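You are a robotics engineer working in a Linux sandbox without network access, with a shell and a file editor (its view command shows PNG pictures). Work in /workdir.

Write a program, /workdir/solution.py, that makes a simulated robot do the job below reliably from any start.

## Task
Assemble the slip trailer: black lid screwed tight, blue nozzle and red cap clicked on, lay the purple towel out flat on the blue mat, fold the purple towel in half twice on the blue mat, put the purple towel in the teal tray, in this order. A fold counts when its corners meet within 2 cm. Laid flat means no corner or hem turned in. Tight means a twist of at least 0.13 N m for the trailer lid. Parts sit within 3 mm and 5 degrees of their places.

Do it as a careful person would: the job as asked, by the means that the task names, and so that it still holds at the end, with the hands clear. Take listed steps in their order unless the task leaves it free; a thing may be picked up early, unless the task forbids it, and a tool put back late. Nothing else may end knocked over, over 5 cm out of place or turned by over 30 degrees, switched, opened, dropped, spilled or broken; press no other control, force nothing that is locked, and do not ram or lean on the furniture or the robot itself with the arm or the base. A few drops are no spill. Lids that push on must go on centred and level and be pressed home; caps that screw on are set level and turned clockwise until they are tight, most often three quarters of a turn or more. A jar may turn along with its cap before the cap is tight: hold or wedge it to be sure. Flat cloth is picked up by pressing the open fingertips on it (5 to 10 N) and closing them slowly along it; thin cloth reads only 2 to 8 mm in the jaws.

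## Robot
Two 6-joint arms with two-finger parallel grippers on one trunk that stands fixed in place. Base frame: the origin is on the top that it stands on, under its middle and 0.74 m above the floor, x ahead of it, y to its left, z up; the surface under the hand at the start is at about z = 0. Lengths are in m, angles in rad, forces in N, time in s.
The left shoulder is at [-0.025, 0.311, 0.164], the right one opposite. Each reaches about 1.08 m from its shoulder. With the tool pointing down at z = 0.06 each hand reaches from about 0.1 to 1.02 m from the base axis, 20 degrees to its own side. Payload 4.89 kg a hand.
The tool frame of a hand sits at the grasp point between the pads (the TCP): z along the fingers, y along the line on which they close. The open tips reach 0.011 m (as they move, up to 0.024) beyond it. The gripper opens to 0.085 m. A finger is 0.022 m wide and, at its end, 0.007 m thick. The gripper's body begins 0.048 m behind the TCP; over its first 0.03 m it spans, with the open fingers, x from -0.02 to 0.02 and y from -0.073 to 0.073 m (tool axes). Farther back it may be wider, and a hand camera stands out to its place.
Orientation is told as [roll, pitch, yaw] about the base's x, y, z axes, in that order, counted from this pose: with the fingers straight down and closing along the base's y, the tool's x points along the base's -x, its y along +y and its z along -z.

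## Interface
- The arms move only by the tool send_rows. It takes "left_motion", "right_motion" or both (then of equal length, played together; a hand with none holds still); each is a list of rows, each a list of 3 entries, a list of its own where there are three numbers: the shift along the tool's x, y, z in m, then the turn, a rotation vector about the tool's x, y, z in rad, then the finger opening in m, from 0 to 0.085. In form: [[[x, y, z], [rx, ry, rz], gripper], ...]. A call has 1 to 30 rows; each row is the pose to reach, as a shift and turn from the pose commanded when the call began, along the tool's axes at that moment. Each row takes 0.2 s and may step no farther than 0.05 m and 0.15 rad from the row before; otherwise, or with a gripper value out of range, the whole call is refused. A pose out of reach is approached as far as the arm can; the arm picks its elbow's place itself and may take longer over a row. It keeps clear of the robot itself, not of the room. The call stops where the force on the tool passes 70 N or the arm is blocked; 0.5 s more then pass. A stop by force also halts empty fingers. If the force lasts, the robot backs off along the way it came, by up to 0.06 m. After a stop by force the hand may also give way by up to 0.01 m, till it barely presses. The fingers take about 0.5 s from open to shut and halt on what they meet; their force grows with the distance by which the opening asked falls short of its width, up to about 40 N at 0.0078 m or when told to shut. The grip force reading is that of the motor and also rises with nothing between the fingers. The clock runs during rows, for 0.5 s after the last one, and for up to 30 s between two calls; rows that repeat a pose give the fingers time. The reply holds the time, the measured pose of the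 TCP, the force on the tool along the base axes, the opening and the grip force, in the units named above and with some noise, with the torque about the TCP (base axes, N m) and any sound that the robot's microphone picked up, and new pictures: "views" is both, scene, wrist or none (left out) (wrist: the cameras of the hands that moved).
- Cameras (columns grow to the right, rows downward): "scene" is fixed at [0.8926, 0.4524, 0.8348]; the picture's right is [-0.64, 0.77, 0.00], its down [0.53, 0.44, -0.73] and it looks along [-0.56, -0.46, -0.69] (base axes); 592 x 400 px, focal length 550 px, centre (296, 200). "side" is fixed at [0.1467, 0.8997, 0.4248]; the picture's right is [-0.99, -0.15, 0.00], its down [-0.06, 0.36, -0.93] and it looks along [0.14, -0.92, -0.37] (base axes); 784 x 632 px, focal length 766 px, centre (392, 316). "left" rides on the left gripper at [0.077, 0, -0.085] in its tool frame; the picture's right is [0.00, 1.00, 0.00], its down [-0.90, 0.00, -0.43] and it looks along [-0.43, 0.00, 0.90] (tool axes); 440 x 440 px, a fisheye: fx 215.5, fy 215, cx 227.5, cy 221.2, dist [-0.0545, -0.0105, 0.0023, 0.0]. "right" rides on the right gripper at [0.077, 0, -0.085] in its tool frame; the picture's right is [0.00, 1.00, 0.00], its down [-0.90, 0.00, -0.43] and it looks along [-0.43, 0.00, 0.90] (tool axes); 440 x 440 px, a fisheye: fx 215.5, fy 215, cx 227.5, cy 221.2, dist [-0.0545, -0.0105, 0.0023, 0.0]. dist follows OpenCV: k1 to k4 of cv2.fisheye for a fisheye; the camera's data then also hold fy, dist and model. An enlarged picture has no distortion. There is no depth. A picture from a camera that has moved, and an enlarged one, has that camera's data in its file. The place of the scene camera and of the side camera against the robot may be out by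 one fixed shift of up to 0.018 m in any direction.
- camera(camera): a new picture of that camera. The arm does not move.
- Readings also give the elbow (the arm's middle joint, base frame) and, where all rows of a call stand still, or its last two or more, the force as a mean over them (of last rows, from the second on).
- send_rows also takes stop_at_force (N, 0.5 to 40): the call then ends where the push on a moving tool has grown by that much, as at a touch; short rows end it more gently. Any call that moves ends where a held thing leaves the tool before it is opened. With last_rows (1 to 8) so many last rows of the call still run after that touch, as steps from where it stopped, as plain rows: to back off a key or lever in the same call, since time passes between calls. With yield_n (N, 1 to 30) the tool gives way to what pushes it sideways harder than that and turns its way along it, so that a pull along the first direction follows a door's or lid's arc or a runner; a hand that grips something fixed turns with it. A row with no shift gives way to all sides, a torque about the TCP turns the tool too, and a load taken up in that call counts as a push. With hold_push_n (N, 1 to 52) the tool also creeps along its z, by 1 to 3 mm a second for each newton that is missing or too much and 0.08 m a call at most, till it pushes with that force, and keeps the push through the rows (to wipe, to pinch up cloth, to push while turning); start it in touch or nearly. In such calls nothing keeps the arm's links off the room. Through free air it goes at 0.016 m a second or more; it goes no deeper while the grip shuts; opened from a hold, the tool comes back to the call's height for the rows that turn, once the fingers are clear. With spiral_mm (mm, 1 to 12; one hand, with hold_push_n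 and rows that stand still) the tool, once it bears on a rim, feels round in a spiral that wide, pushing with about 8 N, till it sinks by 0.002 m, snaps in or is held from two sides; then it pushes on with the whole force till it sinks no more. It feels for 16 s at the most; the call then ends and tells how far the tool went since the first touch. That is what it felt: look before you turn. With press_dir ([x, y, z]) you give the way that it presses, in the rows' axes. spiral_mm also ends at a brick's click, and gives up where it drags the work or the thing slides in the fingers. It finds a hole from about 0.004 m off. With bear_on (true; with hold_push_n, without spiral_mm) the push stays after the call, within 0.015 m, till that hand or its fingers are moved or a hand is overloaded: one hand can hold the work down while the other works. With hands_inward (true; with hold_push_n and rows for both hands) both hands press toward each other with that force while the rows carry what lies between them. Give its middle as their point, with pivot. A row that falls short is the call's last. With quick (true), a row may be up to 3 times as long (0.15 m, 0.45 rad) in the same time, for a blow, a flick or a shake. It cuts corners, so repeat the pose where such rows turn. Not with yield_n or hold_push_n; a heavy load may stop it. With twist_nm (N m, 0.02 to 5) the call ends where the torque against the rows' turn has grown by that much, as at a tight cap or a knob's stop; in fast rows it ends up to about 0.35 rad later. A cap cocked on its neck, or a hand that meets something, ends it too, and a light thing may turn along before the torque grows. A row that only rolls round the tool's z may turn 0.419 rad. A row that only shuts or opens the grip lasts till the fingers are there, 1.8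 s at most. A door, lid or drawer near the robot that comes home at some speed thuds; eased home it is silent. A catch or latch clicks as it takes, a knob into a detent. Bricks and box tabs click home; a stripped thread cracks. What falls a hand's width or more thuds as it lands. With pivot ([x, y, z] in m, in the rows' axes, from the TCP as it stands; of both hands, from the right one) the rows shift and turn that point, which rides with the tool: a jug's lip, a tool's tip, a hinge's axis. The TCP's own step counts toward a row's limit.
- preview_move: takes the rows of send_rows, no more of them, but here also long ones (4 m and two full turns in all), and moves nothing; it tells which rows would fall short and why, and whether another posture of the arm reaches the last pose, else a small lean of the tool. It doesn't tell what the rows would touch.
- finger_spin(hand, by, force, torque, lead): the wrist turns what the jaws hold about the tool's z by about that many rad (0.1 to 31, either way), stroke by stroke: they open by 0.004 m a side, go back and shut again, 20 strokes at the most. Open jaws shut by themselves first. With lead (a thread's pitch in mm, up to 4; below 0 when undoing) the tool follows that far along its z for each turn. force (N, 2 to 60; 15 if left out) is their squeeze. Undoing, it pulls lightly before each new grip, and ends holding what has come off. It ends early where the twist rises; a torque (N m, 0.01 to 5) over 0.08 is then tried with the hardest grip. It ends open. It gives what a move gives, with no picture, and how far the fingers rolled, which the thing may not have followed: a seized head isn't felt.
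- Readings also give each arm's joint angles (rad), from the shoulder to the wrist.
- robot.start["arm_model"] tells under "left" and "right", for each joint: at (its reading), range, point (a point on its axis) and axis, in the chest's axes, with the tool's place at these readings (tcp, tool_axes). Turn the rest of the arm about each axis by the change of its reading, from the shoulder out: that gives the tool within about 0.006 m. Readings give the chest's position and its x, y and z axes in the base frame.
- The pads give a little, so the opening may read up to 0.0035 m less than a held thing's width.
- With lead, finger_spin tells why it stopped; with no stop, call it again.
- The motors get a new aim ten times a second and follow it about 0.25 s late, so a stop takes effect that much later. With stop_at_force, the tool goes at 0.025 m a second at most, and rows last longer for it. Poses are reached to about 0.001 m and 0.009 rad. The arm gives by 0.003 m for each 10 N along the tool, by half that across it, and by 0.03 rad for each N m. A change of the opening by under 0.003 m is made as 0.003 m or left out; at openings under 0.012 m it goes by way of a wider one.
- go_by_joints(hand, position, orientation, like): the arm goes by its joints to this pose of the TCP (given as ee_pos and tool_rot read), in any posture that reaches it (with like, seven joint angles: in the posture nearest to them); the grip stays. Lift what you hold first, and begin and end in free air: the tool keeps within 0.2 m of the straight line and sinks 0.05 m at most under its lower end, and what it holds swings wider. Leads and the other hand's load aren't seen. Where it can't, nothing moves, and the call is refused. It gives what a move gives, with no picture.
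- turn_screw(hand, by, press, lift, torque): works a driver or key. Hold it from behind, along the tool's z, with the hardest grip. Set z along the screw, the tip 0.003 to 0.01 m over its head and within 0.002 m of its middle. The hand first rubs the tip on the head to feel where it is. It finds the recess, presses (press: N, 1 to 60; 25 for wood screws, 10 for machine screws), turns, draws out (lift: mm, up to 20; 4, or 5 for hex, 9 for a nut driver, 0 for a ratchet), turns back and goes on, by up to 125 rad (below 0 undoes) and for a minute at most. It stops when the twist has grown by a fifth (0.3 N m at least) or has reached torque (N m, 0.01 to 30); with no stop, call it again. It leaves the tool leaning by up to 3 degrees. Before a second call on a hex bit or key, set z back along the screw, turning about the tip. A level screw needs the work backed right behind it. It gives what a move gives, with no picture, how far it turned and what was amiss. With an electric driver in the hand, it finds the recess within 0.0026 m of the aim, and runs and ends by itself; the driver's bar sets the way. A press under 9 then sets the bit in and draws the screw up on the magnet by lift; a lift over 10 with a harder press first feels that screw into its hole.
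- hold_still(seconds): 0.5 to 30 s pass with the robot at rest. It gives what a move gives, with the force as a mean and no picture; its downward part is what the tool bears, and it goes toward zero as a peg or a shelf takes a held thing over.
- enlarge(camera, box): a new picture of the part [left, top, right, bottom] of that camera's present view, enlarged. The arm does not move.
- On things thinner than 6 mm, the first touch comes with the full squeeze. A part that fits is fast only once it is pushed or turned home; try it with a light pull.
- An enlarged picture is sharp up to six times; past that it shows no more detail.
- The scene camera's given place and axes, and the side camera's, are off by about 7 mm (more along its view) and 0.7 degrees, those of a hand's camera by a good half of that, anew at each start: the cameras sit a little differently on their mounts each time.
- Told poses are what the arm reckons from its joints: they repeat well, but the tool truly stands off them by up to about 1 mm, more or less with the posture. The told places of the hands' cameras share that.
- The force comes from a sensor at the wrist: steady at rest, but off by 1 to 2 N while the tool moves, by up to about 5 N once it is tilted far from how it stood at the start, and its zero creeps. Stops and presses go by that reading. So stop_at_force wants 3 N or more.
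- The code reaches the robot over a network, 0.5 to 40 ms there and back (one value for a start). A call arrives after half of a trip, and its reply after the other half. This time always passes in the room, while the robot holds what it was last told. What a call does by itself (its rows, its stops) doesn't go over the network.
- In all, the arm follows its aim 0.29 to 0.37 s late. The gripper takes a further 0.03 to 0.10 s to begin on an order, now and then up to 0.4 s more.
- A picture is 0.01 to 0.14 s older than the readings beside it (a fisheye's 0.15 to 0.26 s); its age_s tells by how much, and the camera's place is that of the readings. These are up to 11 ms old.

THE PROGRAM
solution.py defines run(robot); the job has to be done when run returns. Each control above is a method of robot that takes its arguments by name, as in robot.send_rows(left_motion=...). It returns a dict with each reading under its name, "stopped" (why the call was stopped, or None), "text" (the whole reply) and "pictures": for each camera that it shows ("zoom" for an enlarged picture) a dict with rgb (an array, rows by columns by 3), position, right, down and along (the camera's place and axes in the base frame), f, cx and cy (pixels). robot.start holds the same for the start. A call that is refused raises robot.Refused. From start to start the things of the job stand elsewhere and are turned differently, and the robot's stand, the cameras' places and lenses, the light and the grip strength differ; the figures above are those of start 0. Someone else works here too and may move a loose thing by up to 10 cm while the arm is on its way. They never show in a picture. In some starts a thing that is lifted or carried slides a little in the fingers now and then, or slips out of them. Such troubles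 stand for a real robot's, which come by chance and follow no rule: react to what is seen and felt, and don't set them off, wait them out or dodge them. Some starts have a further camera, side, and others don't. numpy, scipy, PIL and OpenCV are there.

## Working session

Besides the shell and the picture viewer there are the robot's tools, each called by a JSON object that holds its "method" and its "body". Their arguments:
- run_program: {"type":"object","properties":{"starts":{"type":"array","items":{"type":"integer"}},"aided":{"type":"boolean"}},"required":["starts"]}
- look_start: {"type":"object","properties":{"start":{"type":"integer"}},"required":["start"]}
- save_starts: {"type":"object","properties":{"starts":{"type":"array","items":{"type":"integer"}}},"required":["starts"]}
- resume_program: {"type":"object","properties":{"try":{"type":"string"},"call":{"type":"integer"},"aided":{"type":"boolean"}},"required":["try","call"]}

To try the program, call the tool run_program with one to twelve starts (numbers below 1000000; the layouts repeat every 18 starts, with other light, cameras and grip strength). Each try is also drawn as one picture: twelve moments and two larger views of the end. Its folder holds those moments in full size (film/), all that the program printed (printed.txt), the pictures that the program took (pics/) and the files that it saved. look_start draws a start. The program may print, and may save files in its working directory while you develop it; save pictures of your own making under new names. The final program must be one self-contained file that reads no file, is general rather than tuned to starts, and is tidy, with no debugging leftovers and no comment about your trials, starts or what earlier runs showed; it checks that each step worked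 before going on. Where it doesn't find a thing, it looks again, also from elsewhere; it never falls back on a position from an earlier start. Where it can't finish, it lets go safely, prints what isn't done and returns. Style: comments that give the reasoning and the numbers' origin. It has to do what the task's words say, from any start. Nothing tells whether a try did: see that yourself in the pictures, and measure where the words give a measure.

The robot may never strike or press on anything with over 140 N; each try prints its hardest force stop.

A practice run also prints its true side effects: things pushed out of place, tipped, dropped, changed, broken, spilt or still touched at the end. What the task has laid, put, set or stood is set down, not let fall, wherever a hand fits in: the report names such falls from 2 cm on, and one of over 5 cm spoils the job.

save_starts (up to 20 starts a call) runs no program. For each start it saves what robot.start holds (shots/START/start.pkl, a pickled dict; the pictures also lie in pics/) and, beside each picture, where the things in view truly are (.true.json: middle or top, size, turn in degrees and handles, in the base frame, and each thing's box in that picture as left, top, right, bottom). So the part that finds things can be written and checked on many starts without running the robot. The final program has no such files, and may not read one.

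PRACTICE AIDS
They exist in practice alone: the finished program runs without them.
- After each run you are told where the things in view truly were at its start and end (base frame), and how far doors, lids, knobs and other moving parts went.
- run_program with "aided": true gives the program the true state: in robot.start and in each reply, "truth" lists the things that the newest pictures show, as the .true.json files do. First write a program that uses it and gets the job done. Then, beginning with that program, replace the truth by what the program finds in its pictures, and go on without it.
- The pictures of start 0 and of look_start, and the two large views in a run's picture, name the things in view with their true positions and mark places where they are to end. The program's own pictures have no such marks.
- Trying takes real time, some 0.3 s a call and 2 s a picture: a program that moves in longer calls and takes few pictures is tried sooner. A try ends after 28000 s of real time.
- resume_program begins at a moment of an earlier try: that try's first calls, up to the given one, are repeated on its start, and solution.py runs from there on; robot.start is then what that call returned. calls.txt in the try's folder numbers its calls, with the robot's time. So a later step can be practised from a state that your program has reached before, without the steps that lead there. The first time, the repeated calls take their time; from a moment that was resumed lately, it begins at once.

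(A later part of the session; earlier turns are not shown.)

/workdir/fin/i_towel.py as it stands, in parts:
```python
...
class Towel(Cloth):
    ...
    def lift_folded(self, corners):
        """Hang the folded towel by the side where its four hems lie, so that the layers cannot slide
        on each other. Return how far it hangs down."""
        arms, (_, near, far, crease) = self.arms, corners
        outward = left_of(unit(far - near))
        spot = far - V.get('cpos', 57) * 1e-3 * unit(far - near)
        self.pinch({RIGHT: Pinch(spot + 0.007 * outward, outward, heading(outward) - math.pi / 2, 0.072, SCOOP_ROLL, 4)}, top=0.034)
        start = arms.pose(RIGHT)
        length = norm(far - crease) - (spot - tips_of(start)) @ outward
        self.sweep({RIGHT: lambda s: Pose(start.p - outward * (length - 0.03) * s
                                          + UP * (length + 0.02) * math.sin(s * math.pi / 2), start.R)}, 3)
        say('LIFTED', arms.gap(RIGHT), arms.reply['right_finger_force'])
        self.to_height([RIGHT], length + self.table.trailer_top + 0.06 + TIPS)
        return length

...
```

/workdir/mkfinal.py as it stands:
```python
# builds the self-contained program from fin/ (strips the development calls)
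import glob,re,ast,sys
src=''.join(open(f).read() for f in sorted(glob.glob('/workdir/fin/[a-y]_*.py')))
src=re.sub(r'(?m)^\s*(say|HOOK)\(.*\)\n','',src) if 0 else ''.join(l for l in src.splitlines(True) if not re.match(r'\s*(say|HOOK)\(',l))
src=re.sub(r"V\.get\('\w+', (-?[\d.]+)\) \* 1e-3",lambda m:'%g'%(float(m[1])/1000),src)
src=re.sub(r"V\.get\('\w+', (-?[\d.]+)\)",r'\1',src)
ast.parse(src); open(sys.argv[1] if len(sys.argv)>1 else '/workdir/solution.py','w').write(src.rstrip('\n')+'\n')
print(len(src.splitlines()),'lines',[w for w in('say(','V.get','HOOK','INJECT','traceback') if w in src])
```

```bash
cd /workdir && cat fin/dev.py exp/full.py an_cyc.py sum.sh
```

```text
# ---- development harness (not part of the final program) ----
import pickle, os, json, re, time, traceback
np.set_printoptions(precision=4, suppress=True, linewidth=200)
_LOG=None
def say(*a):
    global _LOG
    _LOG=_LOG or open('log.txt','w'); print(*a,file=_LOG,flush=True)
class Spy:
    def __init__(s,r): s.r=r; s.start=dict(r.start); s.start['pictures']={h:dict(rgb=np.zeros((440,440,3)),f=215.5,fy=215,cx=227.5,cy=221.2,dist=[-0.0545,-0.0105,0.0023,0],model='fisheye') for h in HANDS}|(r.start.get('pictures') or {}); s.Refused=r.Refused; s.n=0; s.truth={t['name']:t for t in r.start.get('truth',[])}; s.tag=''; s.last=r.start; s.keep=True
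    def __getattr__(s,name):
        def f(**kw):
            s.n+=1
            try: o=getattr(s.r,name)(**kw)
            except s.Refused as e: say(s.n,name,'REFUSED',e); raise
            for t in o.get('truth',[]) or []: s.truth[t['name']]=t
            opts={k:(v if not k.endswith('_motion') else len(v)) for k,v in kw.items()}
            if name in('camera','enlarge'):
                pic=next(iter(o['pictures'].values())); say(s.n,name,opts,s.tag)
                if s.keep: os.makedirs('d',exist_ok=True); pickle.dump(dict(pic=pic,cam=kw['camera'],tag=s.tag,truth=dict(s.truth),seen=[t['name'] for t in o.get('truth',[]) or []],last={k:v for k,v in s.last.items() if k not in('pictures','text','arm_model')}),open('d/%03d.pkl'%s.n,'wb'))
            elif name=='preview_move': say(s.n,'preview',o['text'][:200].replace('\n',' '))
            else:
                s.last=o
                for h in [h for h in HANDS if h+'_motion' in kw] or ([kw['hand']] if 'hand' in kw else []):
                    say(s.n,h[0],'t',o['time'],o[h+'_ee_pos'],o[h+'_tool_rot'],'F',o[h+'_contact_force'],'T',o[h+'_torque'],'gap',o[h+'_finger_gap'],o[h+'_finger_force'],{k:v for k,v in opts.items() if not k.endswith('_motion')} or '')
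                x=[l[:260] for l in o['text'].split('\n') if not re.match(r'(left_|right_|chest|time|left joints|right joints)',l)]
                if x: say('    >>',x)
            return o
        return f
def claim():
    Q=json.load(open('/workdir/exp/queue.json'))
    for k,v in enumerate(Q):
        try: os.mkdir('/workdir/exp/claimed/%d'%k)
        except OSError: continue
        return v
    return Q[-1]
def restore(T,run):
    l=[l for l in open('/workdir/runs/%s/log.txt'%run) if l.startswith('SURVEY')][0].replace('np.float64','')
    T.mat,T.tray=[Rectangle(*[float(x) for x in re.findall(r'=\(?(-?[\d.e-]+)',m)]) for m in re.findall(r'Rectangle\((.*?width=\(?[\d.]+)',l)]
    for h in HANDS: T.eyes.mount[h]=np.array([float(x) for x in re.search(r"'%s': array\(\[([^\]]*)\]"%h,l).group(1).split(',')])
    T.trailer_top=0.124
def rel(r,tag):
    t=r.truth['purple towel']; C=np.array(t['own_corners'])
    say('TRUTH',tag,C.tolist(),t['lies_open'],t['top_z']); return C,t
def show(o): say('OUTLINE',o.corners.round(4).tolist(),o.sides,o.blunt,round(o.area,4))
def stack(r,tag,yaw=0.0):
    C,t=rel(r,tag); D=C[:,None]-C[None]; R=turn(-yaw*UP)
    print(tag,r.n,' '.join(n+str(np.round(1e3*R@(C[i]-C[3])).astype(int).tolist()).replace(' ','') for n,i in (('B',2),('C',1),('D',0))),'xy %.1f'%(1e3*norm(D[...,:2]).max()),'top',t['top_z'])
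def side_view(W,point,radius=0.09,frm=Y,dist=0.16,hand=LEFT,lean=0.75):
    """hand camera low, looking at point from direction frm"""
    a=W.arms; R=leaning(frm,lean)@down(heading(-frm))
    R=leaning(frm,lean)@down(heading(-frm)); p=Pose(flat(point)+dist*frm+0.05*UP-R@CAMERA_PLACE,R)
    p=at_least(p,0.05); a.travel(hand,p,OPEN,0.15); return W.eyes.close(hand,point,radius)

HOOK=lambda tag: None
# the final run() under observation; plan: {"vary":{...},"towel":1 (skip the assembly)}
V={}
import random
_run=run
def ol(o): return dict(c=o.corners[:,:2].round(4).tolist(),sides=o.sides.round(4).tolist(),blunt=o.blunt.round(4).tolist(),area=round(o.area,4))
def run(robot):
    r=Spy(robot); plan=claim(); rng=random.Random(os.getpid()*7919+time.time()); out=open('res.txt','w'); R={}; G=globals(); cyc=[0]
    def note(W,tag,o):
        if 'purple towel' in r.truth:
            C,t=rel(r,tag); R[tag]=dict(C=C.tolist(),open=t['lies_open'],top=t['top_z'],n=r.n,t=W.arms.reply['time'],o=ol(o))
        else: R[tag+'_o']=ol(o)
    def wrap(cls,name,f):
        old=getattr(cls,name); setattr(cls,name,lambda s,*a,**k:f(old,s,*a,**k))
    def checked(tag):
        def f(old,W,o):
            note(W,tag,o)
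            if tag=='tray': R['yaw']=W.table.tray.yaw-math.pi/2
            res=old(W,o); r.tag=dict(f1='f2',f2='tray',tray='end')[tag]; return res
        return f
    wrap(Towel,'check_first_fold',checked('f1')); wrap(Towel,'check_second_fold',checked('f2')); wrap(Towel,'check_tray',checked('tray'))
    def flat_(old,W): o=old(W); note(W,'flat',o); r.tag='f1'; return o
    wrap(Towel,'lay_out',flat_)
    def tk(old,W,hand,tip,*a):
        old(W,hand,tip,*a); say('TOOK',hand,W.arms.gap(hand))
    wrap(Towel,'take_tip',tk)
    def stag(old,W,*a): s=old(W,*a); R['st_'+r.tag]=round(1e3*s[1],1); return s
    wrap(Towel,'stagger',stag)
    def away(old,W):
        R.clear(); V.clear(); V.update({k:rng.choice(v) for k,v in plan.get('vary',{}).items()}); V.update(plan.get('set',{})); R.update(cycle=cyc[0],V={k:V[k] for k in plan.get('vary',{})},n0=r.n,t0=W.arms.reply['time']); say('CYCLE',cyc[0],V); cyc[0]+=1; r.tag='flat'
        try:
            old(W)
            if cyc[0]<plan.get('n',1): raise Trouble('again')
        except Exception as t: R['err']='%s@%d %s'%(r.tag,r.n,t); raise
        finally: print(json.dumps(R),file=out,flush=True)
    wrap(Towel,'put_away',away)
    def add(old,A,shape):
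        r.tag=shape.name
        if plan.get('towel'): A.table.trailer_top=0.124; return
        old(A,shape); say('ADDED',shape.name,r.n,A.arms.reply['time'])
    wrap(Assembly,'add',add)
    if plan.get('towel'): Assembly.make_room=lambda s:None
    sv=survey
    def surv(T): sv(T); say('SURVEY',T.mat,T.tray,{s.name:p.centre for s,p in T.parts.items()},T.eyes.mount)
    G['survey']=surv
    if plan.get('tries'):
        ps=persist; G['persist']=lambda a,b,n:ps(a,b,min(n,plan['tries']) if n==8 else n)
    _run(r)
import sys,glob,json,re,ast,numpy as np
def rows(*runs):
    out=[]
    for run in runs:
      for d in sorted(glob.glob(f'/workdir/runs/{run}_start*'),key=lambda s:int(s.split('start')[-1])):
        try: Rs=[json.loads(l) for l in open(d+'/res.txt')]
        except OSError: continue
        logs=open(d+'/log.txt').read().split('CYCLE ')[1:]
        for R,L in zip(Rs,logs):
            R['run']=d.split('/')[-1]; R['start']=int(d.split('start')[-1]); R['log']=L; R['trails']=L.count('TRAIL')
            g=re.findall(r'GAPS (\[.*\])',L); R['gaps']=ast.literal_eval(g[0]) if g else None
            g=re.findall(r'LIFTED ([\d.]+)',L); R['lift']=float(g[0]) if g else None
            if 'flat' in R:
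                F=np.array(R['flat']['C']); O=np.array(R['flat']['o']['c']); i=[int(np.argmin(np.linalg.norm(F[:,:2]-c,axis=1))) for c in O]; R['idx']=i
                T=F[i]; al=(T[2:].mean(0)-T[:2].mean(0))[:2]; al/=np.linalg.norm(al); R['skew']=500*((T[1]-T[0])[:2]@al+(T[2]-T[3])[:2]@al)
                D,C,B,A=i
                if 'hung' in R:
                    H=1e3*np.array(R['hung']['C']); R['hang']=np.array([H[D,2]-H[C,2],H[A,2]-H[B,2]])
                    P=np.array(R['pinched']['p']); R['bias']=1e3*np.array([P[0,1]-T[:2,1].mean(),P[1,1]-T[2:,1].mean()])
                if 'f1' in R:
                    G=1e3*np.array(R['f1']['C']); R['far']=(G[B]-G[A])[:2]; R['near']=(G[C]-G[D])[:2]; R['s']=(R['far'][0]+R['near'][0])/2
                for tag,yaw in (('f2',0),('tray',R.get('yaw',0))):
                    if tag in R:
                        G=1e3*np.array(R[tag]['C'])[:,:2]; M=np.array([[np.cos(yaw),np.sin(yaw)],[-np.sin(yaw),np.cos(yaw)]])
                        R[tag+'r']=(G[[B,C,D]]-G[A])@M.T; R[tag+'x']=np.linalg.norm(G[:,None]-G[None],axis=-1).max()
            out.append(R)
    return out
f=lambda a:','.join('%d'%round(x) for x in np.ravel(a))
def reg(Rs,y,keys,name):
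    Rs=[R for R in Rs if y(R) is not None]
    if len(Rs)<len(keys)+3: return
    get=lambda R,k:R['V'][k] if k in R['V'] else R[k]
    Xm=np.array([[get(R,k) for k in keys] for R in Rs],float); mu=Xm.mean(0); Xm=np.column_stack([np.ones(len(Rs)),Xm-mu]); Y=np.array([y(R) for R in Rs]); w=np.ones(len(Y))
    for _ in range(20):
        b=np.linalg.lstsq(Xm*w[:,None],Y*w,rcond=None)[0]; r=Y-Xm@b; sd=1.48*np.median(abs(r))+.3; w=1/np.sqrt(1+(r/(2*sd))**2)
    se=sd*np.sqrt(np.diag(np.linalg.pinv(Xm.T@Xm)))
    print(name,'n',len(Y),'mean %.1f sd %.1f |'%(b[0],sd),' '.join('%s %.2f±%.2f'%(k,x,e) for k,x,e in zip(keys,b[1:],se[1:])))
if __name__=='__main__':
    for R in rows(*sys.argv[1:]):
        s='%2d.%d %s t%d'%(R['start'],R['cycle'],','.join(str(v) for v in R['V'].values()),R['trails'])
        if R.get('st_f2') is not None: s+=' st%s,%s'%(R['st_f2'],R.get('st_tray'))
        if 'flat' in R: s+=' i%s o%.2f k%d'%(''.join(map(str,R['idx'])),R['flat']['open'],R['skew'])
        if 'hang' in R: s+=' b%s h%s'%(f(R['bias']),f(R['hang']))
        if 'f1' in R: s+=' |g%s s%d ov%s'%(f(np.array(R['gaps'] or [0])*1e4),round(R['s']),f([R['near'][1],R['far'][1]]))
        for t in('f2','tray'):
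            if t in R: s+=' |%s/%s=%.0f'%(f(R[t+'r'][:,0]),f(R[t+'r'][:,1]),R[t+'x'])
        if R['lift']: s+=' L%d'%(R['lift']*1e4)
        print(s.replace('0.','.') if 0 else s,R.get('err',''))
#!/bin/bash
# sum.sh RUN : grips of every start of a batch
for d in /workdir/runs/$1_start*; do echo -n "${d##*start}: "; grep -h -E "PINCH|LIFTED|DRAGF" $d/log.txt | sed -e 's/np.float64//g' | tr '\n' '|' | sed -E 's/(\.[0-9]{4})[0-9]+/\1/g; s/PINCH//g; s/[][ ]//g; s/([(,])0\./\1./g'; echo; done
```

```bash
cd /workdir && cp -r fin fin_ctx13 && sed -i "s/V.get('cpos', 57)/V.get('cpos', 73)/g" fin/i_towel.py && python3 mkfinal.py && cp solution.py sol_base1.py && python3 -m py_compile solution.py
```

```text
2007 lines []
```

{"method": "run_program", "body": {"starts": [132,133,134,135,136,137,138,139,140,141,142,143]}}

```text
start 132: the program ran to its end; ended at 592 s after 339 calls; force stops 0; side effects: none; picture: runs/082_start132/film.png
truly, at the start (base frame, m): slip trailer bottle middle [0.625, -0.283, 0.042], turned 106.0 degrees; trailer lid middle [0.452, -0.262, 0.013], turned 144.0 degrees; trailer nozzle middle [0.363, -0.27, 0.007], turned 154.0 degrees; nozzle cap middle [0.515, -0.31, 0.008], turned 6.0 degrees; purple towel middle [0.3, 0.072, 0.021], its own corners [[0.219, 0.054, 0.003], [0.323, 0.148, 0.004], [0.432, 0.055, 0.003], [0.239, -0.026, 0.003]], 29% lying open; blue mat top [0.42, 0.025, 0.0], turned -90.0 degrees; teal tray top [0.343, -0.499, 0.004], turned -71.0 degrees; teal tray middle [0.343, -0.499, 0.02], turned 19.0 degrees
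truly, at the end (base frame, m): slip trailer bottle middle [0.628, -0.284, 0.042], turned 23.0 degrees; trailer lid middle [0.628, -0.284, 0.083], turned -28.0 degrees; trailer nozzle middle [0.628, -0.284, 0.103], turned -23.0 degrees; nozzle cap middle [0.628, -0.284, 0.115], turned -133.0 degrees; purple towel middle [0.319, -0.506, 0.016], its own corners [[0.429, -0.525, 0.028], [0.43, -0.543, 0.018], [0.429, -0.538, 0.013], [0.429, -0.529, 0.007]], 28% lying open; blue mat top [0.42, 0.025, 0.0], turned -90.0 degrees; teal tray top [0.343, -0.499, 0.004], turned -71.0 degrees; folded orange t-shirt middle [0.351, 0.45, 0.031], turned -89.0 degrees; teal tray middle [0.343, -0.499, 0.02], turned 19.0 degrees; folded orange t-shirt middle [0.35, 0.442, 0.01], turned -91.0 degrees; orange t-shirt middle [0.655, 0.475, 0.036], its own corners (two of the hem, then the upper outer ends) [[0.585, 0.473, 0.006], [0.647, 0.474, 0.006], [0.685, 0.379, 0.005], [0.598, 0.555, 0.009]], the middle of its top edge [0.74, 0.477, 0.007], 19% lying open; shirt basket middle [0.65, 0.47, 0.03], turned -90.0 degrees
truly, parts that move: clay scale tare button slides from 0 (shut) to 2 (open) mm: -0 at the start, -0 to -0 on the way, -0 at the end
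Done.

start 133: the program ran to its end; ended at 641 s after 391 calls; force stops 0; side effects: none; picture: runs/082_start133/film.png
truly, at the start (base frame, m): slip trailer bottle middle [0.562, -0.212, 0.042], turned -61.0 degrees; trailer lid middle [0.438, -0.245, 0.013], turned -55.0 degrees; trailer nozzle middle [0.335, -0.245, 0.007], turned -90.0 degrees; nozzle cap middle [0.179, -0.233, 0.008], turned -171.0 degrees; purple towel middle [0.3, 0.122, 0.021], its own corners [[0.219, 0.104, 0.003], [0.323, 0.198, 0.004], [0.432, 0.105, 0.003], [0.239, 0.025, 0.003]], 29% lying open; blue mat top [0.42, 0.075, 0.0], turned -90.0 degrees; teal tray top [0.364, -0.431, 0.004], turned -101.0 degrees; teal tray middle [0.364, -0.431, 0.02], turned -11.0 degrees
truly, at the end (base frame, m): slip trailer bottle middle [0.564, -0.215, 0.042], turned 166.0 degrees; trailer lid middle [0.564, -0.215, 0.083], turned -139.0 degrees; trailer nozzle middle [0.564, -0.215, 0.103], turned -9.0 degrees; nozzle cap middle [0.564, -0.215, 0.115], turned -32.0 degrees; purple towel middle [0.338, -0.427, 0.015], its own corners [[0.424, -0.495, 0.03], [0.419, -0.512, 0.018], [0.419, -0.509, 0.012], [0.42, -0.501, 0.007]], 27% lying open; blue mat top [0.42, 0.075, 0.0], turned -90.0 degrees; teal tray top [0.364, -0.431, 0.004], turned -101.0 degrees; folded orange t-shirt middle [0.351, 0.5, 0.031], turned -89.0 degrees; teal tray middle [0.364, -0.431, 0.02], turned -11.0 degrees; folded orange t-shirt middle [0.35, 0.492, 0.01], turned -91.0 degrees; orange t-shirt middle [0.655, 0.525, 0.036], its own corners (two of the hem, then the upper outer ends) [[0.585, 0.523, 0.006], [0.646, 0.524, 0.006], [0.685, 0.429, 0.005], [0.598, 0.606, 0.009]], the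 middle of its top edge [0.74, 0.527, 0.007], 19% lying open; shirt basket middle [0.65, 0.52, 0.03], turned -90.0 degrees
truly, parts that move: clay scale tare button slides from 0 (shut) to 2 (open) mm: -0 at the start, -0 to -0 on the way, -0 at the end
Mishap: the fingers missed the cap.
Done.

start 134: the program ran to its end; ended at 670 s after 412 calls; force stops 0; side effects: none; picture: runs/082_start134/film.png
truly, at the start (base frame, m): slip trailer bottle middle [0.584, -0.116, 0.042], turned 92.0 degrees; trailer lid middle [0.16, -0.069, 0.013], turned 109.0 degrees; trailer nozzle middle [0.245, -0.153, 0.007], turned -60.0 degrees; nozzle cap middle [0.453, -0.114, 0.008], turned -153.0 degrees; purple towel middle [0.3, 0.222, 0.021], its own corners [[0.219, 0.204, 0.003], [0.323, 0.298, 0.004], [0.432, 0.205, 0.003], [0.239, 0.125, 0.003]], 29% lying open; blue mat top [0.42, 0.175, 0.0], turned -90.0 degrees; teal tray top [0.527, -0.344, 0.004], turned -116.0 degrees; teal tray middle [0.527, -0.344, 0.02], turned -26.0 degrees; round sponge middle [0.87, -0.41, 0.134]; clay pat middle [0.86, -0.3, 0.134], turned -81.0 degrees; clay pat middle [0.86, -0.15, 0.134], turned -79.0 degrees; clay pat middle [0.86, -0.225, 0.134], turned -79.0 degrees
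truly, at the end (base frame, m): slip trailer bottle middle [0.553, -0.134, 0.042], turned -47.0 degrees; trailer lid middle [0.553, -0.134, 0.083], turned -28.0 degrees; trailer nozzle middle [0.553, -0.134, 0.103], turned 35.0 degrees; nozzle cap middle [0.553, -0.134, 0.115], turned 53.0 degrees; purple towel middle [0.508, -0.328, 0.02], its own corners [[0.575, -0.419, 0.035], [0.559, -0.43, 0.017], [0.558, -0.426, 0.012], [0.551, -0.415, 0.007]], 27% lying open; blue mat top [0.42, 0.175, 0.0], turned -90.0 degrees; teal tray top [0.527, -0.344, 0.004], turned -116.0 degrees; folded orange t-shirt middle [0.351, 0.6, 0.031], turned -89.0 degrees; folded orange t-shirt middle [0.35, 0.592, 0.01], turned -91.0 degrees; teal tray middle [0.527, -0.344, 0.02], turned -26.0 degrees; orange t-shirt middle [0.655, 0.625, 0.036], its own corners (two of the hem, then the upper outer ends) [[0.585, 0.623, 0.006], [0.646, 0.624, 0.006], [0.685, 0.529, 0.005], [0.598, 0.706, 0.009]], the middle of its top edge [0.74, 0.627, 0.007], 19% lying open; shirt basket middle [0.65, 0.62, 0.03], turned -90.0 degrees
truly, parts that move: clay scale tare button slides from 0 (shut) to 2 (open) mm: -0 at the start, -0 to -0 on the way, -0 at the end; tile press die tray slides from 0 (shut) to 115 (open) mm: 0 at the start, 0 to 0 on the way, 0 at the end
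Mishap: the fingers missed the bottle.
Done.

start 135: the program ran to its end; ended at 584 s after 350 calls; force stops 0; side effects: none; picture: runs/082_start135/film.png
truly, at the start (base frame, m): slip trailer bottle middle [0.577, -0.177, 0.042], turned -120.0 degrees; trailer lid middle [0.484, -0.202, 0.013], turned 88.0 degrees; trailer nozzle middle [0.269, -0.23, 0.007], turned -109.0 degrees; nozzle cap middle [0.358, -0.189, 0.008], turned 177.0 degrees; purple towel middle [0.3, 0.172, 0.021], its own corners [[0.219, 0.154, 0.003], [0.323, 0.248, 0.004], [0.432, 0.155, 0.003], [0.239, 0.074, 0.003]], 29% lying open; blue mat top [0.42, 0.125, 0.0], turned -90.0 degrees; teal tray top [0.41, -0.389, 0.004], turned -88.0 degrees; teal tray middle [0.41, -0.389, 0.02], turned 2.0 degrees; clay pat middle [0.86, -0.2, 0.134], turned -79.0 degrees
truly, at the end (base frame, m): slip trailer bottle middle [0.577, -0.182, 0.042], turned 105.0 degrees; trailer lid middle [0.577, -0.182, 0.083], turned -105.0 degrees; trailer nozzle middle [0.577, -0.182, 0.103], turned -15.0 degrees; nozzle cap middle [0.577, -0.182, 0.115], turned -26.0 degrees; purple towel middle [0.387, -0.387, 0.016], its own corners [[0.487, -0.441, 0.027], [0.481, -0.456, 0.019], [0.481, -0.453, 0.013], [0.482, -0.445, 0.007]], 28% lying open; blue mat top [0.42, 0.125, 0.0], turned -90.0 degrees; teal tray top [0.41, -0.389, 0.004], turned -88.0 degrees; folded orange t-shirt middle [0.351, 0.55, 0.031], turned -89.0 degrees; teal tray middle [0.41, -0.389, 0.02], turned 2.0 degrees; folded orange t-shirt middle [0.35, 0.542, 0.01], turned -91.0 degrees; orange t-shirt middle [0.655, 0.575, 0.036], its own corners (two of the hem, then the upper outer ends) [[0.585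, 0.573, 0.006], [0.647, 0.574, 0.006], [0.685, 0.479, 0.005], [0.598, 0.655, 0.009]], the middle of its top edge [0.74, 0.577, 0.007], 19% lying open; shirt basket middle [0.65, 0.57, 0.03], turned -90.0 degrees
truly, parts that move: clay scale tare button slides from 0 (shut) to 2 (open) mm: -0 at the start, -0 to -0 on the way, -0 at the end
Done.

start 136: the program ran to its end; ended at 591 s after 343 calls; force stops 0; side effects: none; picture: runs/082_start136/film.png
truly, at the start (base frame, m): slip trailer bottle middle [0.557, -0.267, 0.042], turned -80.0 degrees; trailer lid middle [0.434, -0.293, 0.013], turned -106.0 degrees; trailer nozzle middle [0.37, -0.292, 0.007], turned -89.0 degrees; nozzle cap middle [0.268, -0.334, 0.008], turned -165.0 degrees; purple towel middle [0.25, 0.072, 0.021], its own corners [[0.169, 0.054, 0.003], [0.273, 0.148, 0.004], [0.382, 0.055, 0.003], [0.189, -0.025, 0.003]], 29% lying open; blue mat top [0.37, 0.025, 0.0], turned -90.0 degrees; teal tray top [0.316, -0.5, 0.004], turned -97.0 degrees; teal tray middle [0.316, -0.5, 0.02], turned -7.0 degrees; clay pat middle [0.81, -0.3, 0.134], turned -79.0 degrees
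truly, at the end (base frame, m): slip trailer bottle middle [0.556, -0.266, 0.042], turned 148.0 degrees; trailer lid middle [0.556, -0.266, 0.083], turned 117.0 degrees; trailer nozzle middle [0.556, -0.266, 0.103], turned 33.0 degrees; nozzle cap middle [0.556, -0.266, 0.115], turned -30.0 degrees; purple towel middle [0.295, -0.494, 0.016], its own corners [[0.388, -0.557, 0.026], [0.382, -0.574, 0.023], [0.379, -0.57, 0.015], [0.383, -0.563, 0.007]], 27% lying open; blue mat top [0.37, 0.025, 0.0], turned -90.0 degrees; teal tray top [0.316, -0.5, 0.004], turned -97.0 degrees; folded orange t-shirt middle [0.301, 0.45, 0.031], turned -89.0 degrees; teal tray middle [0.316, -0.5, 0.02], turned -7.0 degrees; folded orange t-shirt middle [0.3, 0.442, 0.01], turned -91.0 degrees; orange t-shirt middle [0.605, 0.475, 0.036], its own corners (two of the hem, then the upper outer ends) [[0.535, 0.473, 0.006], [0.596, 0.474, 0.006], [0.635, 0.379, 0.005], [0.548, 0.556, 0.009]], the middle of its top edge [0.69, 0.477, 0.007], 19% lying open; shirt basket middle [0.6, 0.47, 0.03], turned -90.0 degrees; clay pat middle [0.81, -0.45, 0.134], turned -81.0 degrees; round sponge middle [0.82, -0.56, 0.134]; clay pat middle [0.81, -0.375, 0.134], turned -79.0 degrees
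truly, parts that move: clay scale tare button slides from 0 (shut) to 2 (open) mm: -0 at the start, -0 to -0 on the way, -0 at the end
Done.

start 137: the program ran to its end; ended at 603 s after 355 calls; force stops 0; side effects: none; picture: runs/082_start137/film.png
truly, at the start (base frame, m): slip trailer bottle middle [0.305, -0.176, 0.042], turned -87.0 degrees; trailer lid middle [0.515, -0.187, 0.013], turned -126.0 degrees; trailer nozzle middle [0.213, -0.283, 0.007], turned -98.0 degrees; nozzle cap middle [0.462, -0.167, 0.008], turned 176.0 degrees; purple towel middle [0.3, 0.172, 0.021], its own corners [[0.219, 0.154, 0.003], [0.323, 0.248, 0.004], [0.432, 0.155, 0.003], [0.239, 0.074, 0.003]], 29% lying open; blue mat top [0.42, 0.125, 0.0], turned -90.0 degrees; teal tray top [0.499, -0.397, 0.004], turned -87.0 degrees; teal tray middle [0.499, -0.397, 0.02], turned 3.0 degrees; clay pat middle [0.86, -0.2, 0.134], turned -79.0 degrees
truly, at the end (base frame, m): slip trailer bottle middle [0.306, -0.178, 0.042], turned 141.0 degrees; trailer lid middle [0.306, -0.178, 0.083], turned 143.0 degrees; trailer nozzle middle [0.306, -0.178, 0.103], turned 39.0 degrees; nozzle cap middle [0.306, -0.178, 0.115], turned -16.0 degrees; purple towel middle [0.477, -0.395, 0.016], its own corners [[0.578, -0.443, 0.028], [0.576, -0.459, 0.017], [0.575, -0.454, 0.012], [0.58, -0.444, 0.007]], 28% lying open; blue mat top [0.42, 0.125, 0.0], turned -90.0 degrees; teal tray top [0.499, -0.397, 0.004], turned -87.0 degrees; folded orange t-shirt middle [0.351, 0.55, 0.031], turned -89.0 degrees; teal tray middle [0.499, -0.397, 0.02], turned 3.0 degrees; folded orange t-shirt middle [0.35, 0.542, 0.01], turned -91.0 degrees; orange t-shirt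 middle [0.655, 0.575, 0.036], its own corners (two of the hem, then the upper outer ends) [[0.585, 0.573, 0.006], [0.647, 0.574, 0.006], [0.685, 0.479, 0.005], [0.598, 0.655, 0.009]], the middle of its top edge [0.74, 0.577, 0.007], 19% lying open; shirt basket middle [0.65, 0.57, 0.03], turned -90.0 degrees
truly, parts that move: clay scale tare button slides from 0 (shut) to 2 (open) mm: -0 at the start, -0 to -0 on the way, -0 at the end
Done.

start 138: the program ran to its end; ended at 624 s after 377 calls; force stops 0; side effects: none; picture: runs/082_start138/film.png
truly, at the start (base frame, m): slip trailer bottle middle [0.412, -0.202, 0.042], turned -40.0 degrees; trailer lid middle [0.564, -0.235, 0.013], turned -45.0 degrees; trailer nozzle middle [0.271, -0.261, 0.007], turned 71.0 degrees; nozzle cap middle [0.481, -0.23, 0.008], turned -109.0 degrees; purple towel middle [0.25, 0.122, 0.021], its own corners [[0.169, 0.104, 0.003], [0.273, 0.198, 0.004], [0.382, 0.105, 0.003], [0.189, 0.024, 0.003]], 29% lying open; blue mat top [0.37, 0.075, 0.0], turned -90.0 degrees; teal tray top [0.459, -0.417, 0.004], turned -92.0 degrees; teal tray middle [0.459, -0.417, 0.02], turned -2.0 degrees; round sponge middle [0.82, -0.51, 0.134]; clay pat middle [0.81, -0.4, 0.134], turned -81.0 degrees
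truly, at the end (base frame, m): slip trailer bottle middle [0.416, -0.207, 0.042], turned -174.0 degrees; trailer lid middle [0.416, -0.207, 0.083], turned -115.0 degrees; trailer nozzle middle [0.416, -0.207, 0.103], turned -57.0 degrees; nozzle cap middle [0.416, -0.207, 0.115], turned 66.0 degrees; purple towel middle [0.436, -0.414, 0.016], its own corners [[0.53, -0.471, 0.03], [0.527, -0.489, 0.023], [0.528, -0.481, 0.015], [0.53, -0.475, 0.007]], 27% lying open; blue mat top [0.37, 0.075, 0.0], turned -90.0 degrees; teal tray top [0.459, -0.417, 0.004], turned -92.0 degrees; teal tray middle [0.459, -0.417, 0.02], turned -2.0 degrees; folded orange t-shirt middle [0.301, 0.5, 0.031], turned -89.0 degrees; folded orange t-shirt middle [0.3, 0.492, 0.01], turned -91.0 degrees; orange t-shirt middle [0.605, 0.525, 0.036], its own corners (two of the hem, then the upper outer ends) [[0.535, 0.523, 0.006], [0.597, 0.524, 0.006], [0.635, 0.429, 0.005], [0.548, 0.605, 0.009]], the middle of its top edge [0.69, 0.527, 0.007], 19% lying open; shirt basket middle [0.6, 0.52, 0.03], turned -90.0 degrees; round sponge middle [0.82, -0.51, 0.134]; clay pat middle [0.81, -0.4, 0.134], turned -81.0 degrees; clay pat middle [0.81, -0.325, 0.134], turned -79.0 degrees
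truly, parts that move: clay scale tare button slides from 0 (shut) to 2 (open) mm: -0 at the start, -0 to -0 on the way, -0 at the end
Done.

start 139: the program ran to its end; ended at 634 s after 374 calls; force stops 0; side effects: none; picture: runs/082_start139/film.png
truly, at the start (base frame, m): slip trailer bottle middle [0.547, -0.265, 0.042], turned -45.0 degrees; trailer lid middle [0.442, -0.273, 0.013], turned -2.0 degrees; trailer nozzle middle [0.277, -0.293, 0.007], turned -9.0 degrees; nozzle cap middle [0.166, -0.289, 0.008], turned -148.0 degrees; purple towel middle [0.25, 0.072, 0.021], its own corners [[0.169, 0.054, 0.003], [0.273, 0.148, 0.004], [0.382, 0.055, 0.003], [0.189, -0.025, 0.003]], 29% lying open; blue mat top [0.37, 0.025, 0.0], turned -90.0 degrees; teal tray top [0.312, -0.505, 0.004], turned -89.0 degrees; clay pat middle [0.81, -0.3, 0.134], turned -79.0 degrees; clay pat middle [0.81, -0.375, 0.134], turned -79.0 degrees; clay pat middle [0.81, -0.45, 0.134], turned -81.0 degrees; round sponge middle [0.82, -0.56, 0.134]; clay scale middle [1.0, -0.41, 0.129], turned 180.0 degrees
truly, at the end (base frame, m): slip trailer bottle middle [0.573, -0.332, 0.042], turned -176.0 degrees; trailer lid middle [0.573, -0.332, 0.083], turned -147.0 degrees; trailer nozzle middle [0.573, -0.332, 0.103], turned 15.0 degrees; nozzle cap middle [0.573, -0.332, 0.115], turned -30.0 degrees; purple towel middle [0.287, -0.504, 0.015], its own corners [[0.388, -0.553, 0.026], [0.386, -0.572, 0.02], [0.381, -0.571, 0.012], [0.382, -0.558, 0.007]], 28% lying open; blue mat top [0.37, 0.025, 0.0], turned -90.0 degrees; teal tray top [0.312, -0.505, 0.004], turned -89.0 degrees; folded orange t-shirt middle [0.301, 0.45, 0.031],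 turned -89.0 degrees; teal tray middle [0.312, -0.505, 0.02], turned 1.0 degrees; folded orange t-shirt middle [0.3, 0.442, 0.01], turned -91.0 degrees; orange t-shirt middle [0.605, 0.475, 0.036], its own corners (two of the hem, then the upper outer ends) [[0.535, 0.473, 0.006], [0.596, 0.474, 0.006], [0.635, 0.379, 0.005], [0.548, 0.556, 0.009]], the middle of its top edge [0.69, 0.477, 0.007], 19% lying open; shirt basket middle [0.6, 0.47, 0.03], turned -90.0 degrees; clay pat middle [0.81, -0.45, 0.134], turned -81.0 degrees; round sponge middle [0.82, -0.56, 0.134]; clay pat middle [0.81, -0.375, 0.134], turned -79.0 degrees
truly, parts that move: clay scale tare button slides from 0 (shut) to 2 (open) mm: -0 at the start, -0 to -0 on the way, -0 at the end
Done.

start 140: the program ran to its end; ended at 684 s after 412 calls; force stops 0; side effects: none; picture: runs/082_start140/film.png
truly, at the start (base frame, m): slip trailer bottle middle [0.384, -0.231, 0.042], turned -91.0 degrees; trailer lid middle [0.245, -0.283, 0.013], turned -71.0 degrees; trailer nozzle middle [0.182, -0.213, 0.007], turned -64.0 degrees; nozzle cap middle [0.114, -0.266, 0.008], turned 71.0 degrees; purple towel middle [0.25, 0.122, 0.021], its own corners [[0.169, 0.104, 0.003], [0.273, 0.198, 0.004], [0.382, 0.105, 0.003], [0.189, 0.025, 0.003]], 29% lying open; blue mat top [0.37, 0.075, 0.0], turned -90.0 degrees; teal tray top [0.409, -0.452, 0.004], turned -94.0 degrees; teal tray middle [0.409, -0.452, 0.02], turned -4.0 degrees; clay pat middle [0.81, -0.25, 0.134], turned -79.0 degrees; clay pat middle [0.81, -0.4, 0.134], turned -81.0 degrees; round sponge middle [0.82, -0.51, 0.134]
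truly, at the end (base frame, m): slip trailer bottle middle [0.38, -0.23, 0.042], turned 136.0 degrees; trailer lid middle [0.38, -0.23, 0.083], turned -173.0 degrees; trailer nozzle middle [0.38, -0.23, 0.103], turned 25.0 degrees; nozzle cap middle [0.38, -0.23, 0.115], turned -38.0 degrees; purple towel middle [0.384, -0.448, 0.015], its own corners [[0.476, -0.506, 0.028], [0.476, -0.524, 0.017], [0.473, -0.524, 0.012], [0.473, -0.51, 0.007]], 27% lying open; blue mat top [0.37, 0.075, 0.0], turned -90.0 degrees; teal tray top [0.409, -0.452, 0.004], turned -94.0 degrees; teal tray middle [0.409, -0.452, 0.02], turned -4.0 degrees; folded orange t-shirt middle [0.301, 0.5, 0.031], turned -89.0 degrees; folded orange t-shirt middle [0.3, 0.492, 0.01], turned -91.0 degrees; orange t-shirt middle [0.605, 0.525, 0.036], its own corners (two of the hem, then the upper outer ends) [[0.535, 0.523, 0.006], [0.596, 0.524, 0.006], [0.635, 0.429, 0.005], [0.548, 0.606, 0.009]], the middle of its top edge [0.69, 0.527, 0.007], 19% lying open; shirt basket middle [0.6, 0.52, 0.03], turned -90.0 degrees; round sponge middle [0.82, -0.51, 0.134]; clay pat middle [0.81, -0.4, 0.134], turned -81.0 degrees; clay pat middle [0.81, -0.325, 0.134], turned -79.0 degrees
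truly, parts that move: clay scale tare button slides from 0 (shut) to 2 (open) mm: -0 at the start, -0 to -0 on the way, -0 at the end
Mishap: the fingers missed the cap.
Done.

start 141: the program ran to its end; ended at 601 s after 348 calls; force stops 0; side effects: none; picture: runs/082_start141/film.png
truly, at the start (base frame, m): slip trailer bottle middle [0.119, -0.085, 0.042], turned -110.0 degrees; trailer lid middle [0.21, -0.16, 0.013], turned -161.0 degrees; trailer nozzle middle [0.499, -0.137, 0.007], turned -173.0 degrees; nozzle cap middle [0.309, -0.167, 0.008], turned 119.0 degrees; purple towel middle [0.25, 0.222, 0.021], its own corners [[0.169, 0.204, 0.003], [0.273, 0.298, 0.004], [0.382, 0.205, 0.003], [0.189, 0.124, 0.003]], 29% lying open; blue mat top [0.37, 0.175, 0.0], turned -90.0 degrees; teal tray top [0.315, -0.352, 0.004], turned -80.0 degrees; teal tray middle [0.315, -0.352, 0.02], turned 10.0 degrees
truly, at the end (base frame, m): slip trailer bottle middle [0.115, -0.141, 0.042], turned 115.0 degrees; trailer lid middle [0.115, -0.141, 0.083], turned 166.0 degrees; trailer nozzle middle [0.115, -0.141, 0.103], turned 147.0 degrees; nozzle cap middle [0.115, -0.141, 0.115], turned 17.0 degrees; purple towel middle [0.292, -0.352, 0.016], its own corners [[0.394, -0.389, 0.027], [0.396, -0.405, 0.023], [0.39, -0.408, 0.012], [0.4, -0.387, 0.007]], 28% lying open; blue mat top [0.37, 0.175, 0.0], turned -90.0 degrees; teal tray top [0.315, -0.352, 0.004], turned -80.0 degrees; folded orange t-shirt middle [0.301, 0.6, 0.031], turned -89.0 degrees; folded orange t-shirt middle [0.3, 0.592, 0.01], turned -91.0 degrees; teal tray middle [0.315, -0.352, 0.02], turned 10.0 degrees; orange t-shirt middle [0.605, 0.625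, 0.036], its own corners (two of the hem, then the upper outer ends) [[0.535, 0.623, 0.006], [0.597, 0.624, 0.006], [0.635, 0.529, 0.005], [0.548, 0.705, 0.009]], the middle of its top edge [0.69, 0.627, 0.007], 19% lying open; shirt basket middle [0.6, 0.62, 0.03], turned -90.0 degrees; round sponge middle [0.82, -0.41, 0.134]
truly, parts that move: clay scale tare button slides from 0 (shut) to 2 (open) mm: -0 at the start, -0 to -0 on the way, -0 at the end
Done.

start 142: the program ran to its end; ended at 596 s after 352 calls; force stops 0; side effects: none; picture: runs/082_start142/film.png
truly, at the start (base frame, m): slip trailer bottle middle [0.53, -0.169, 0.042], turned 169.0 degrees; trailer lid middle [0.407, -0.199, 0.013], turned 144.0 degrees; trailer nozzle middle [0.257, -0.175, 0.007], turned -163.0 degrees; nozzle cap middle [0.475, -0.21, 0.008], turned -83.0 degrees; purple towel middle [0.3, 0.172, 0.021], its own corners [[0.219, 0.154, 0.003], [0.323, 0.248, 0.004], [0.432, 0.155, 0.003], [0.239, 0.074, 0.003]], 29% lying open; blue mat top [0.42, 0.125, 0.0], turned -90.0 degrees; teal tray top [0.33, -0.395, 0.004], turned -94.0 degrees; teal tray middle [0.33, -0.395, 0.02], turned -4.0 degrees; round sponge middle [0.87, -0.46, 0.134]; clay pat middle [0.86, -0.2, 0.134], turned -79.0 degrees
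truly, at the end (base frame, m): slip trailer bottle middle [0.53, -0.168, 0.042], turned 38.0 degrees; trailer lid middle [0.53, -0.168, 0.083], turned -10.0 degrees; trailer nozzle middle [0.53, -0.168, 0.103], turned -64.0 degrees; nozzle cap middle [0.53, -0.167, 0.115], turned 69.0 degrees; purple towel middle [0.314, -0.388, 0.016], its own corners [[0.406, -0.447, 0.028], [0.402, -0.466, 0.017], [0.403, -0.463, 0.012], [0.404, -0.453, 0.007]], 27% lying open; blue mat top [0.42, 0.125, 0.0], turned -90.0 degrees; teal tray top [0.33, -0.395, 0.004], turned -94.0 degrees; folded orange t-shirt middle [0.351, 0.55, 0.031], turned -89.0 degrees; folded orange t-shirt middle [0.35, 0.542, 0.01], turned -91.0 degrees; teal tray middle [0.33, -0.395, 0.02], turned -4.0 degrees; orange t-shirt middle [0.655, 0.575, 0.036], its own corners (two of the hem, then the upper outer ends) [[0.585, 0.573, 0.006], [0.647, 0.574, 0.006], [0.685, 0.479, 0.005], [0.598, 0.655, 0.009]], the middle of its top edge [0.74, 0.577, 0.007], 19% lying open; shirt basket middle [0.65, 0.57, 0.03], turned -90.0 degrees
truly, parts that move: clay scale tare button slides from 0 (shut) to 2 (open) mm: -0 at the start, -0 to -0 on the way, -0 at the end
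Done.

start 143: the program ran to its end; ended at 854 s after 467 calls; force stops 0; side effects: none; picture: runs/082_start143/film.png
truly, at the start (base frame, m): slip trailer bottle middle [0.583, -0.319, 0.042], turned 60.0 degrees; trailer lid middle [0.441, -0.272, 0.013], turned 137.0 degrees; trailer nozzle middle [0.352, -0.261, 0.007], turned 149.0 degrees; nozzle cap middle [0.321, -0.329, 0.008], turned -3.0 degrees; purple towel middle [0.3, 0.072, 0.021], its own corners [[0.219, 0.054, 0.003], [0.323, 0.148, 0.004], [0.432, 0.055, 0.003], [0.239, -0.026, 0.003]], 29% lying open; blue mat top [0.42, 0.025, 0.0], turned -90.0 degrees; teal tray top [0.369, -0.48, 0.004], turned -86.0 degrees; teal tray middle [0.369, -0.48, 0.02], turned 4.0 degrees; clay pat middle [0.86, -0.45, 0.134], turned -81.0 degrees
truly, at the end (base frame, m): slip trailer bottle middle [0.583, -0.321, 0.042], turned -75.0 degrees; trailer lid middle [0.583, -0.321, 0.083], turned -21.0 degrees; trailer nozzle middle [0.583, -0.321, 0.103], turned -34.0 degrees; nozzle cap middle [0.583, -0.321, 0.115], turned -46.0 degrees; purple towel middle [0.342, -0.477, 0.016], its own corners [[0.443, -0.531, 0.011], [0.443, -0.525, 0.007], [0.44, -0.524, 0.024], [0.437, -0.542, 0.013]], 28% lying open; blue mat top [0.42, 0.025, 0.0], turned -90.0 degrees; teal tray top [0.369, -0.48, 0.004], turned -86.0 degrees; teal tray middle [0.369, -0.48, 0.02], turned 4.0 degrees; folded orange t-shirt middle [0.351, 0.45, 0.031], turned -89.0 degrees; folded orange t-shirt middle [0.35, 0.442, 0.01], turned -91.0 degrees; orange t-shirt middle [0.655, 0.475, 0.036], its own corners (two of the hem, then the upper outer ends) [[0.585, 0.473, 0.006], [0.647, 0.474, 0.006],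 [0.685, 0.379, 0.005], [0.598, 0.555, 0.009]], the middle of its top edge [0.74, 0.477, 0.007], 19% lying open; shirt basket middle [0.65, 0.47, 0.03], turned -90.0 degrees
truly, parts that move: clay scale tare button slides from 0 (shut) to 2 (open) mm: -0 at the start, -0 to -0 on the way, -0 at the end
Mishap: the corners of the second fold do not meet.
Done.
```

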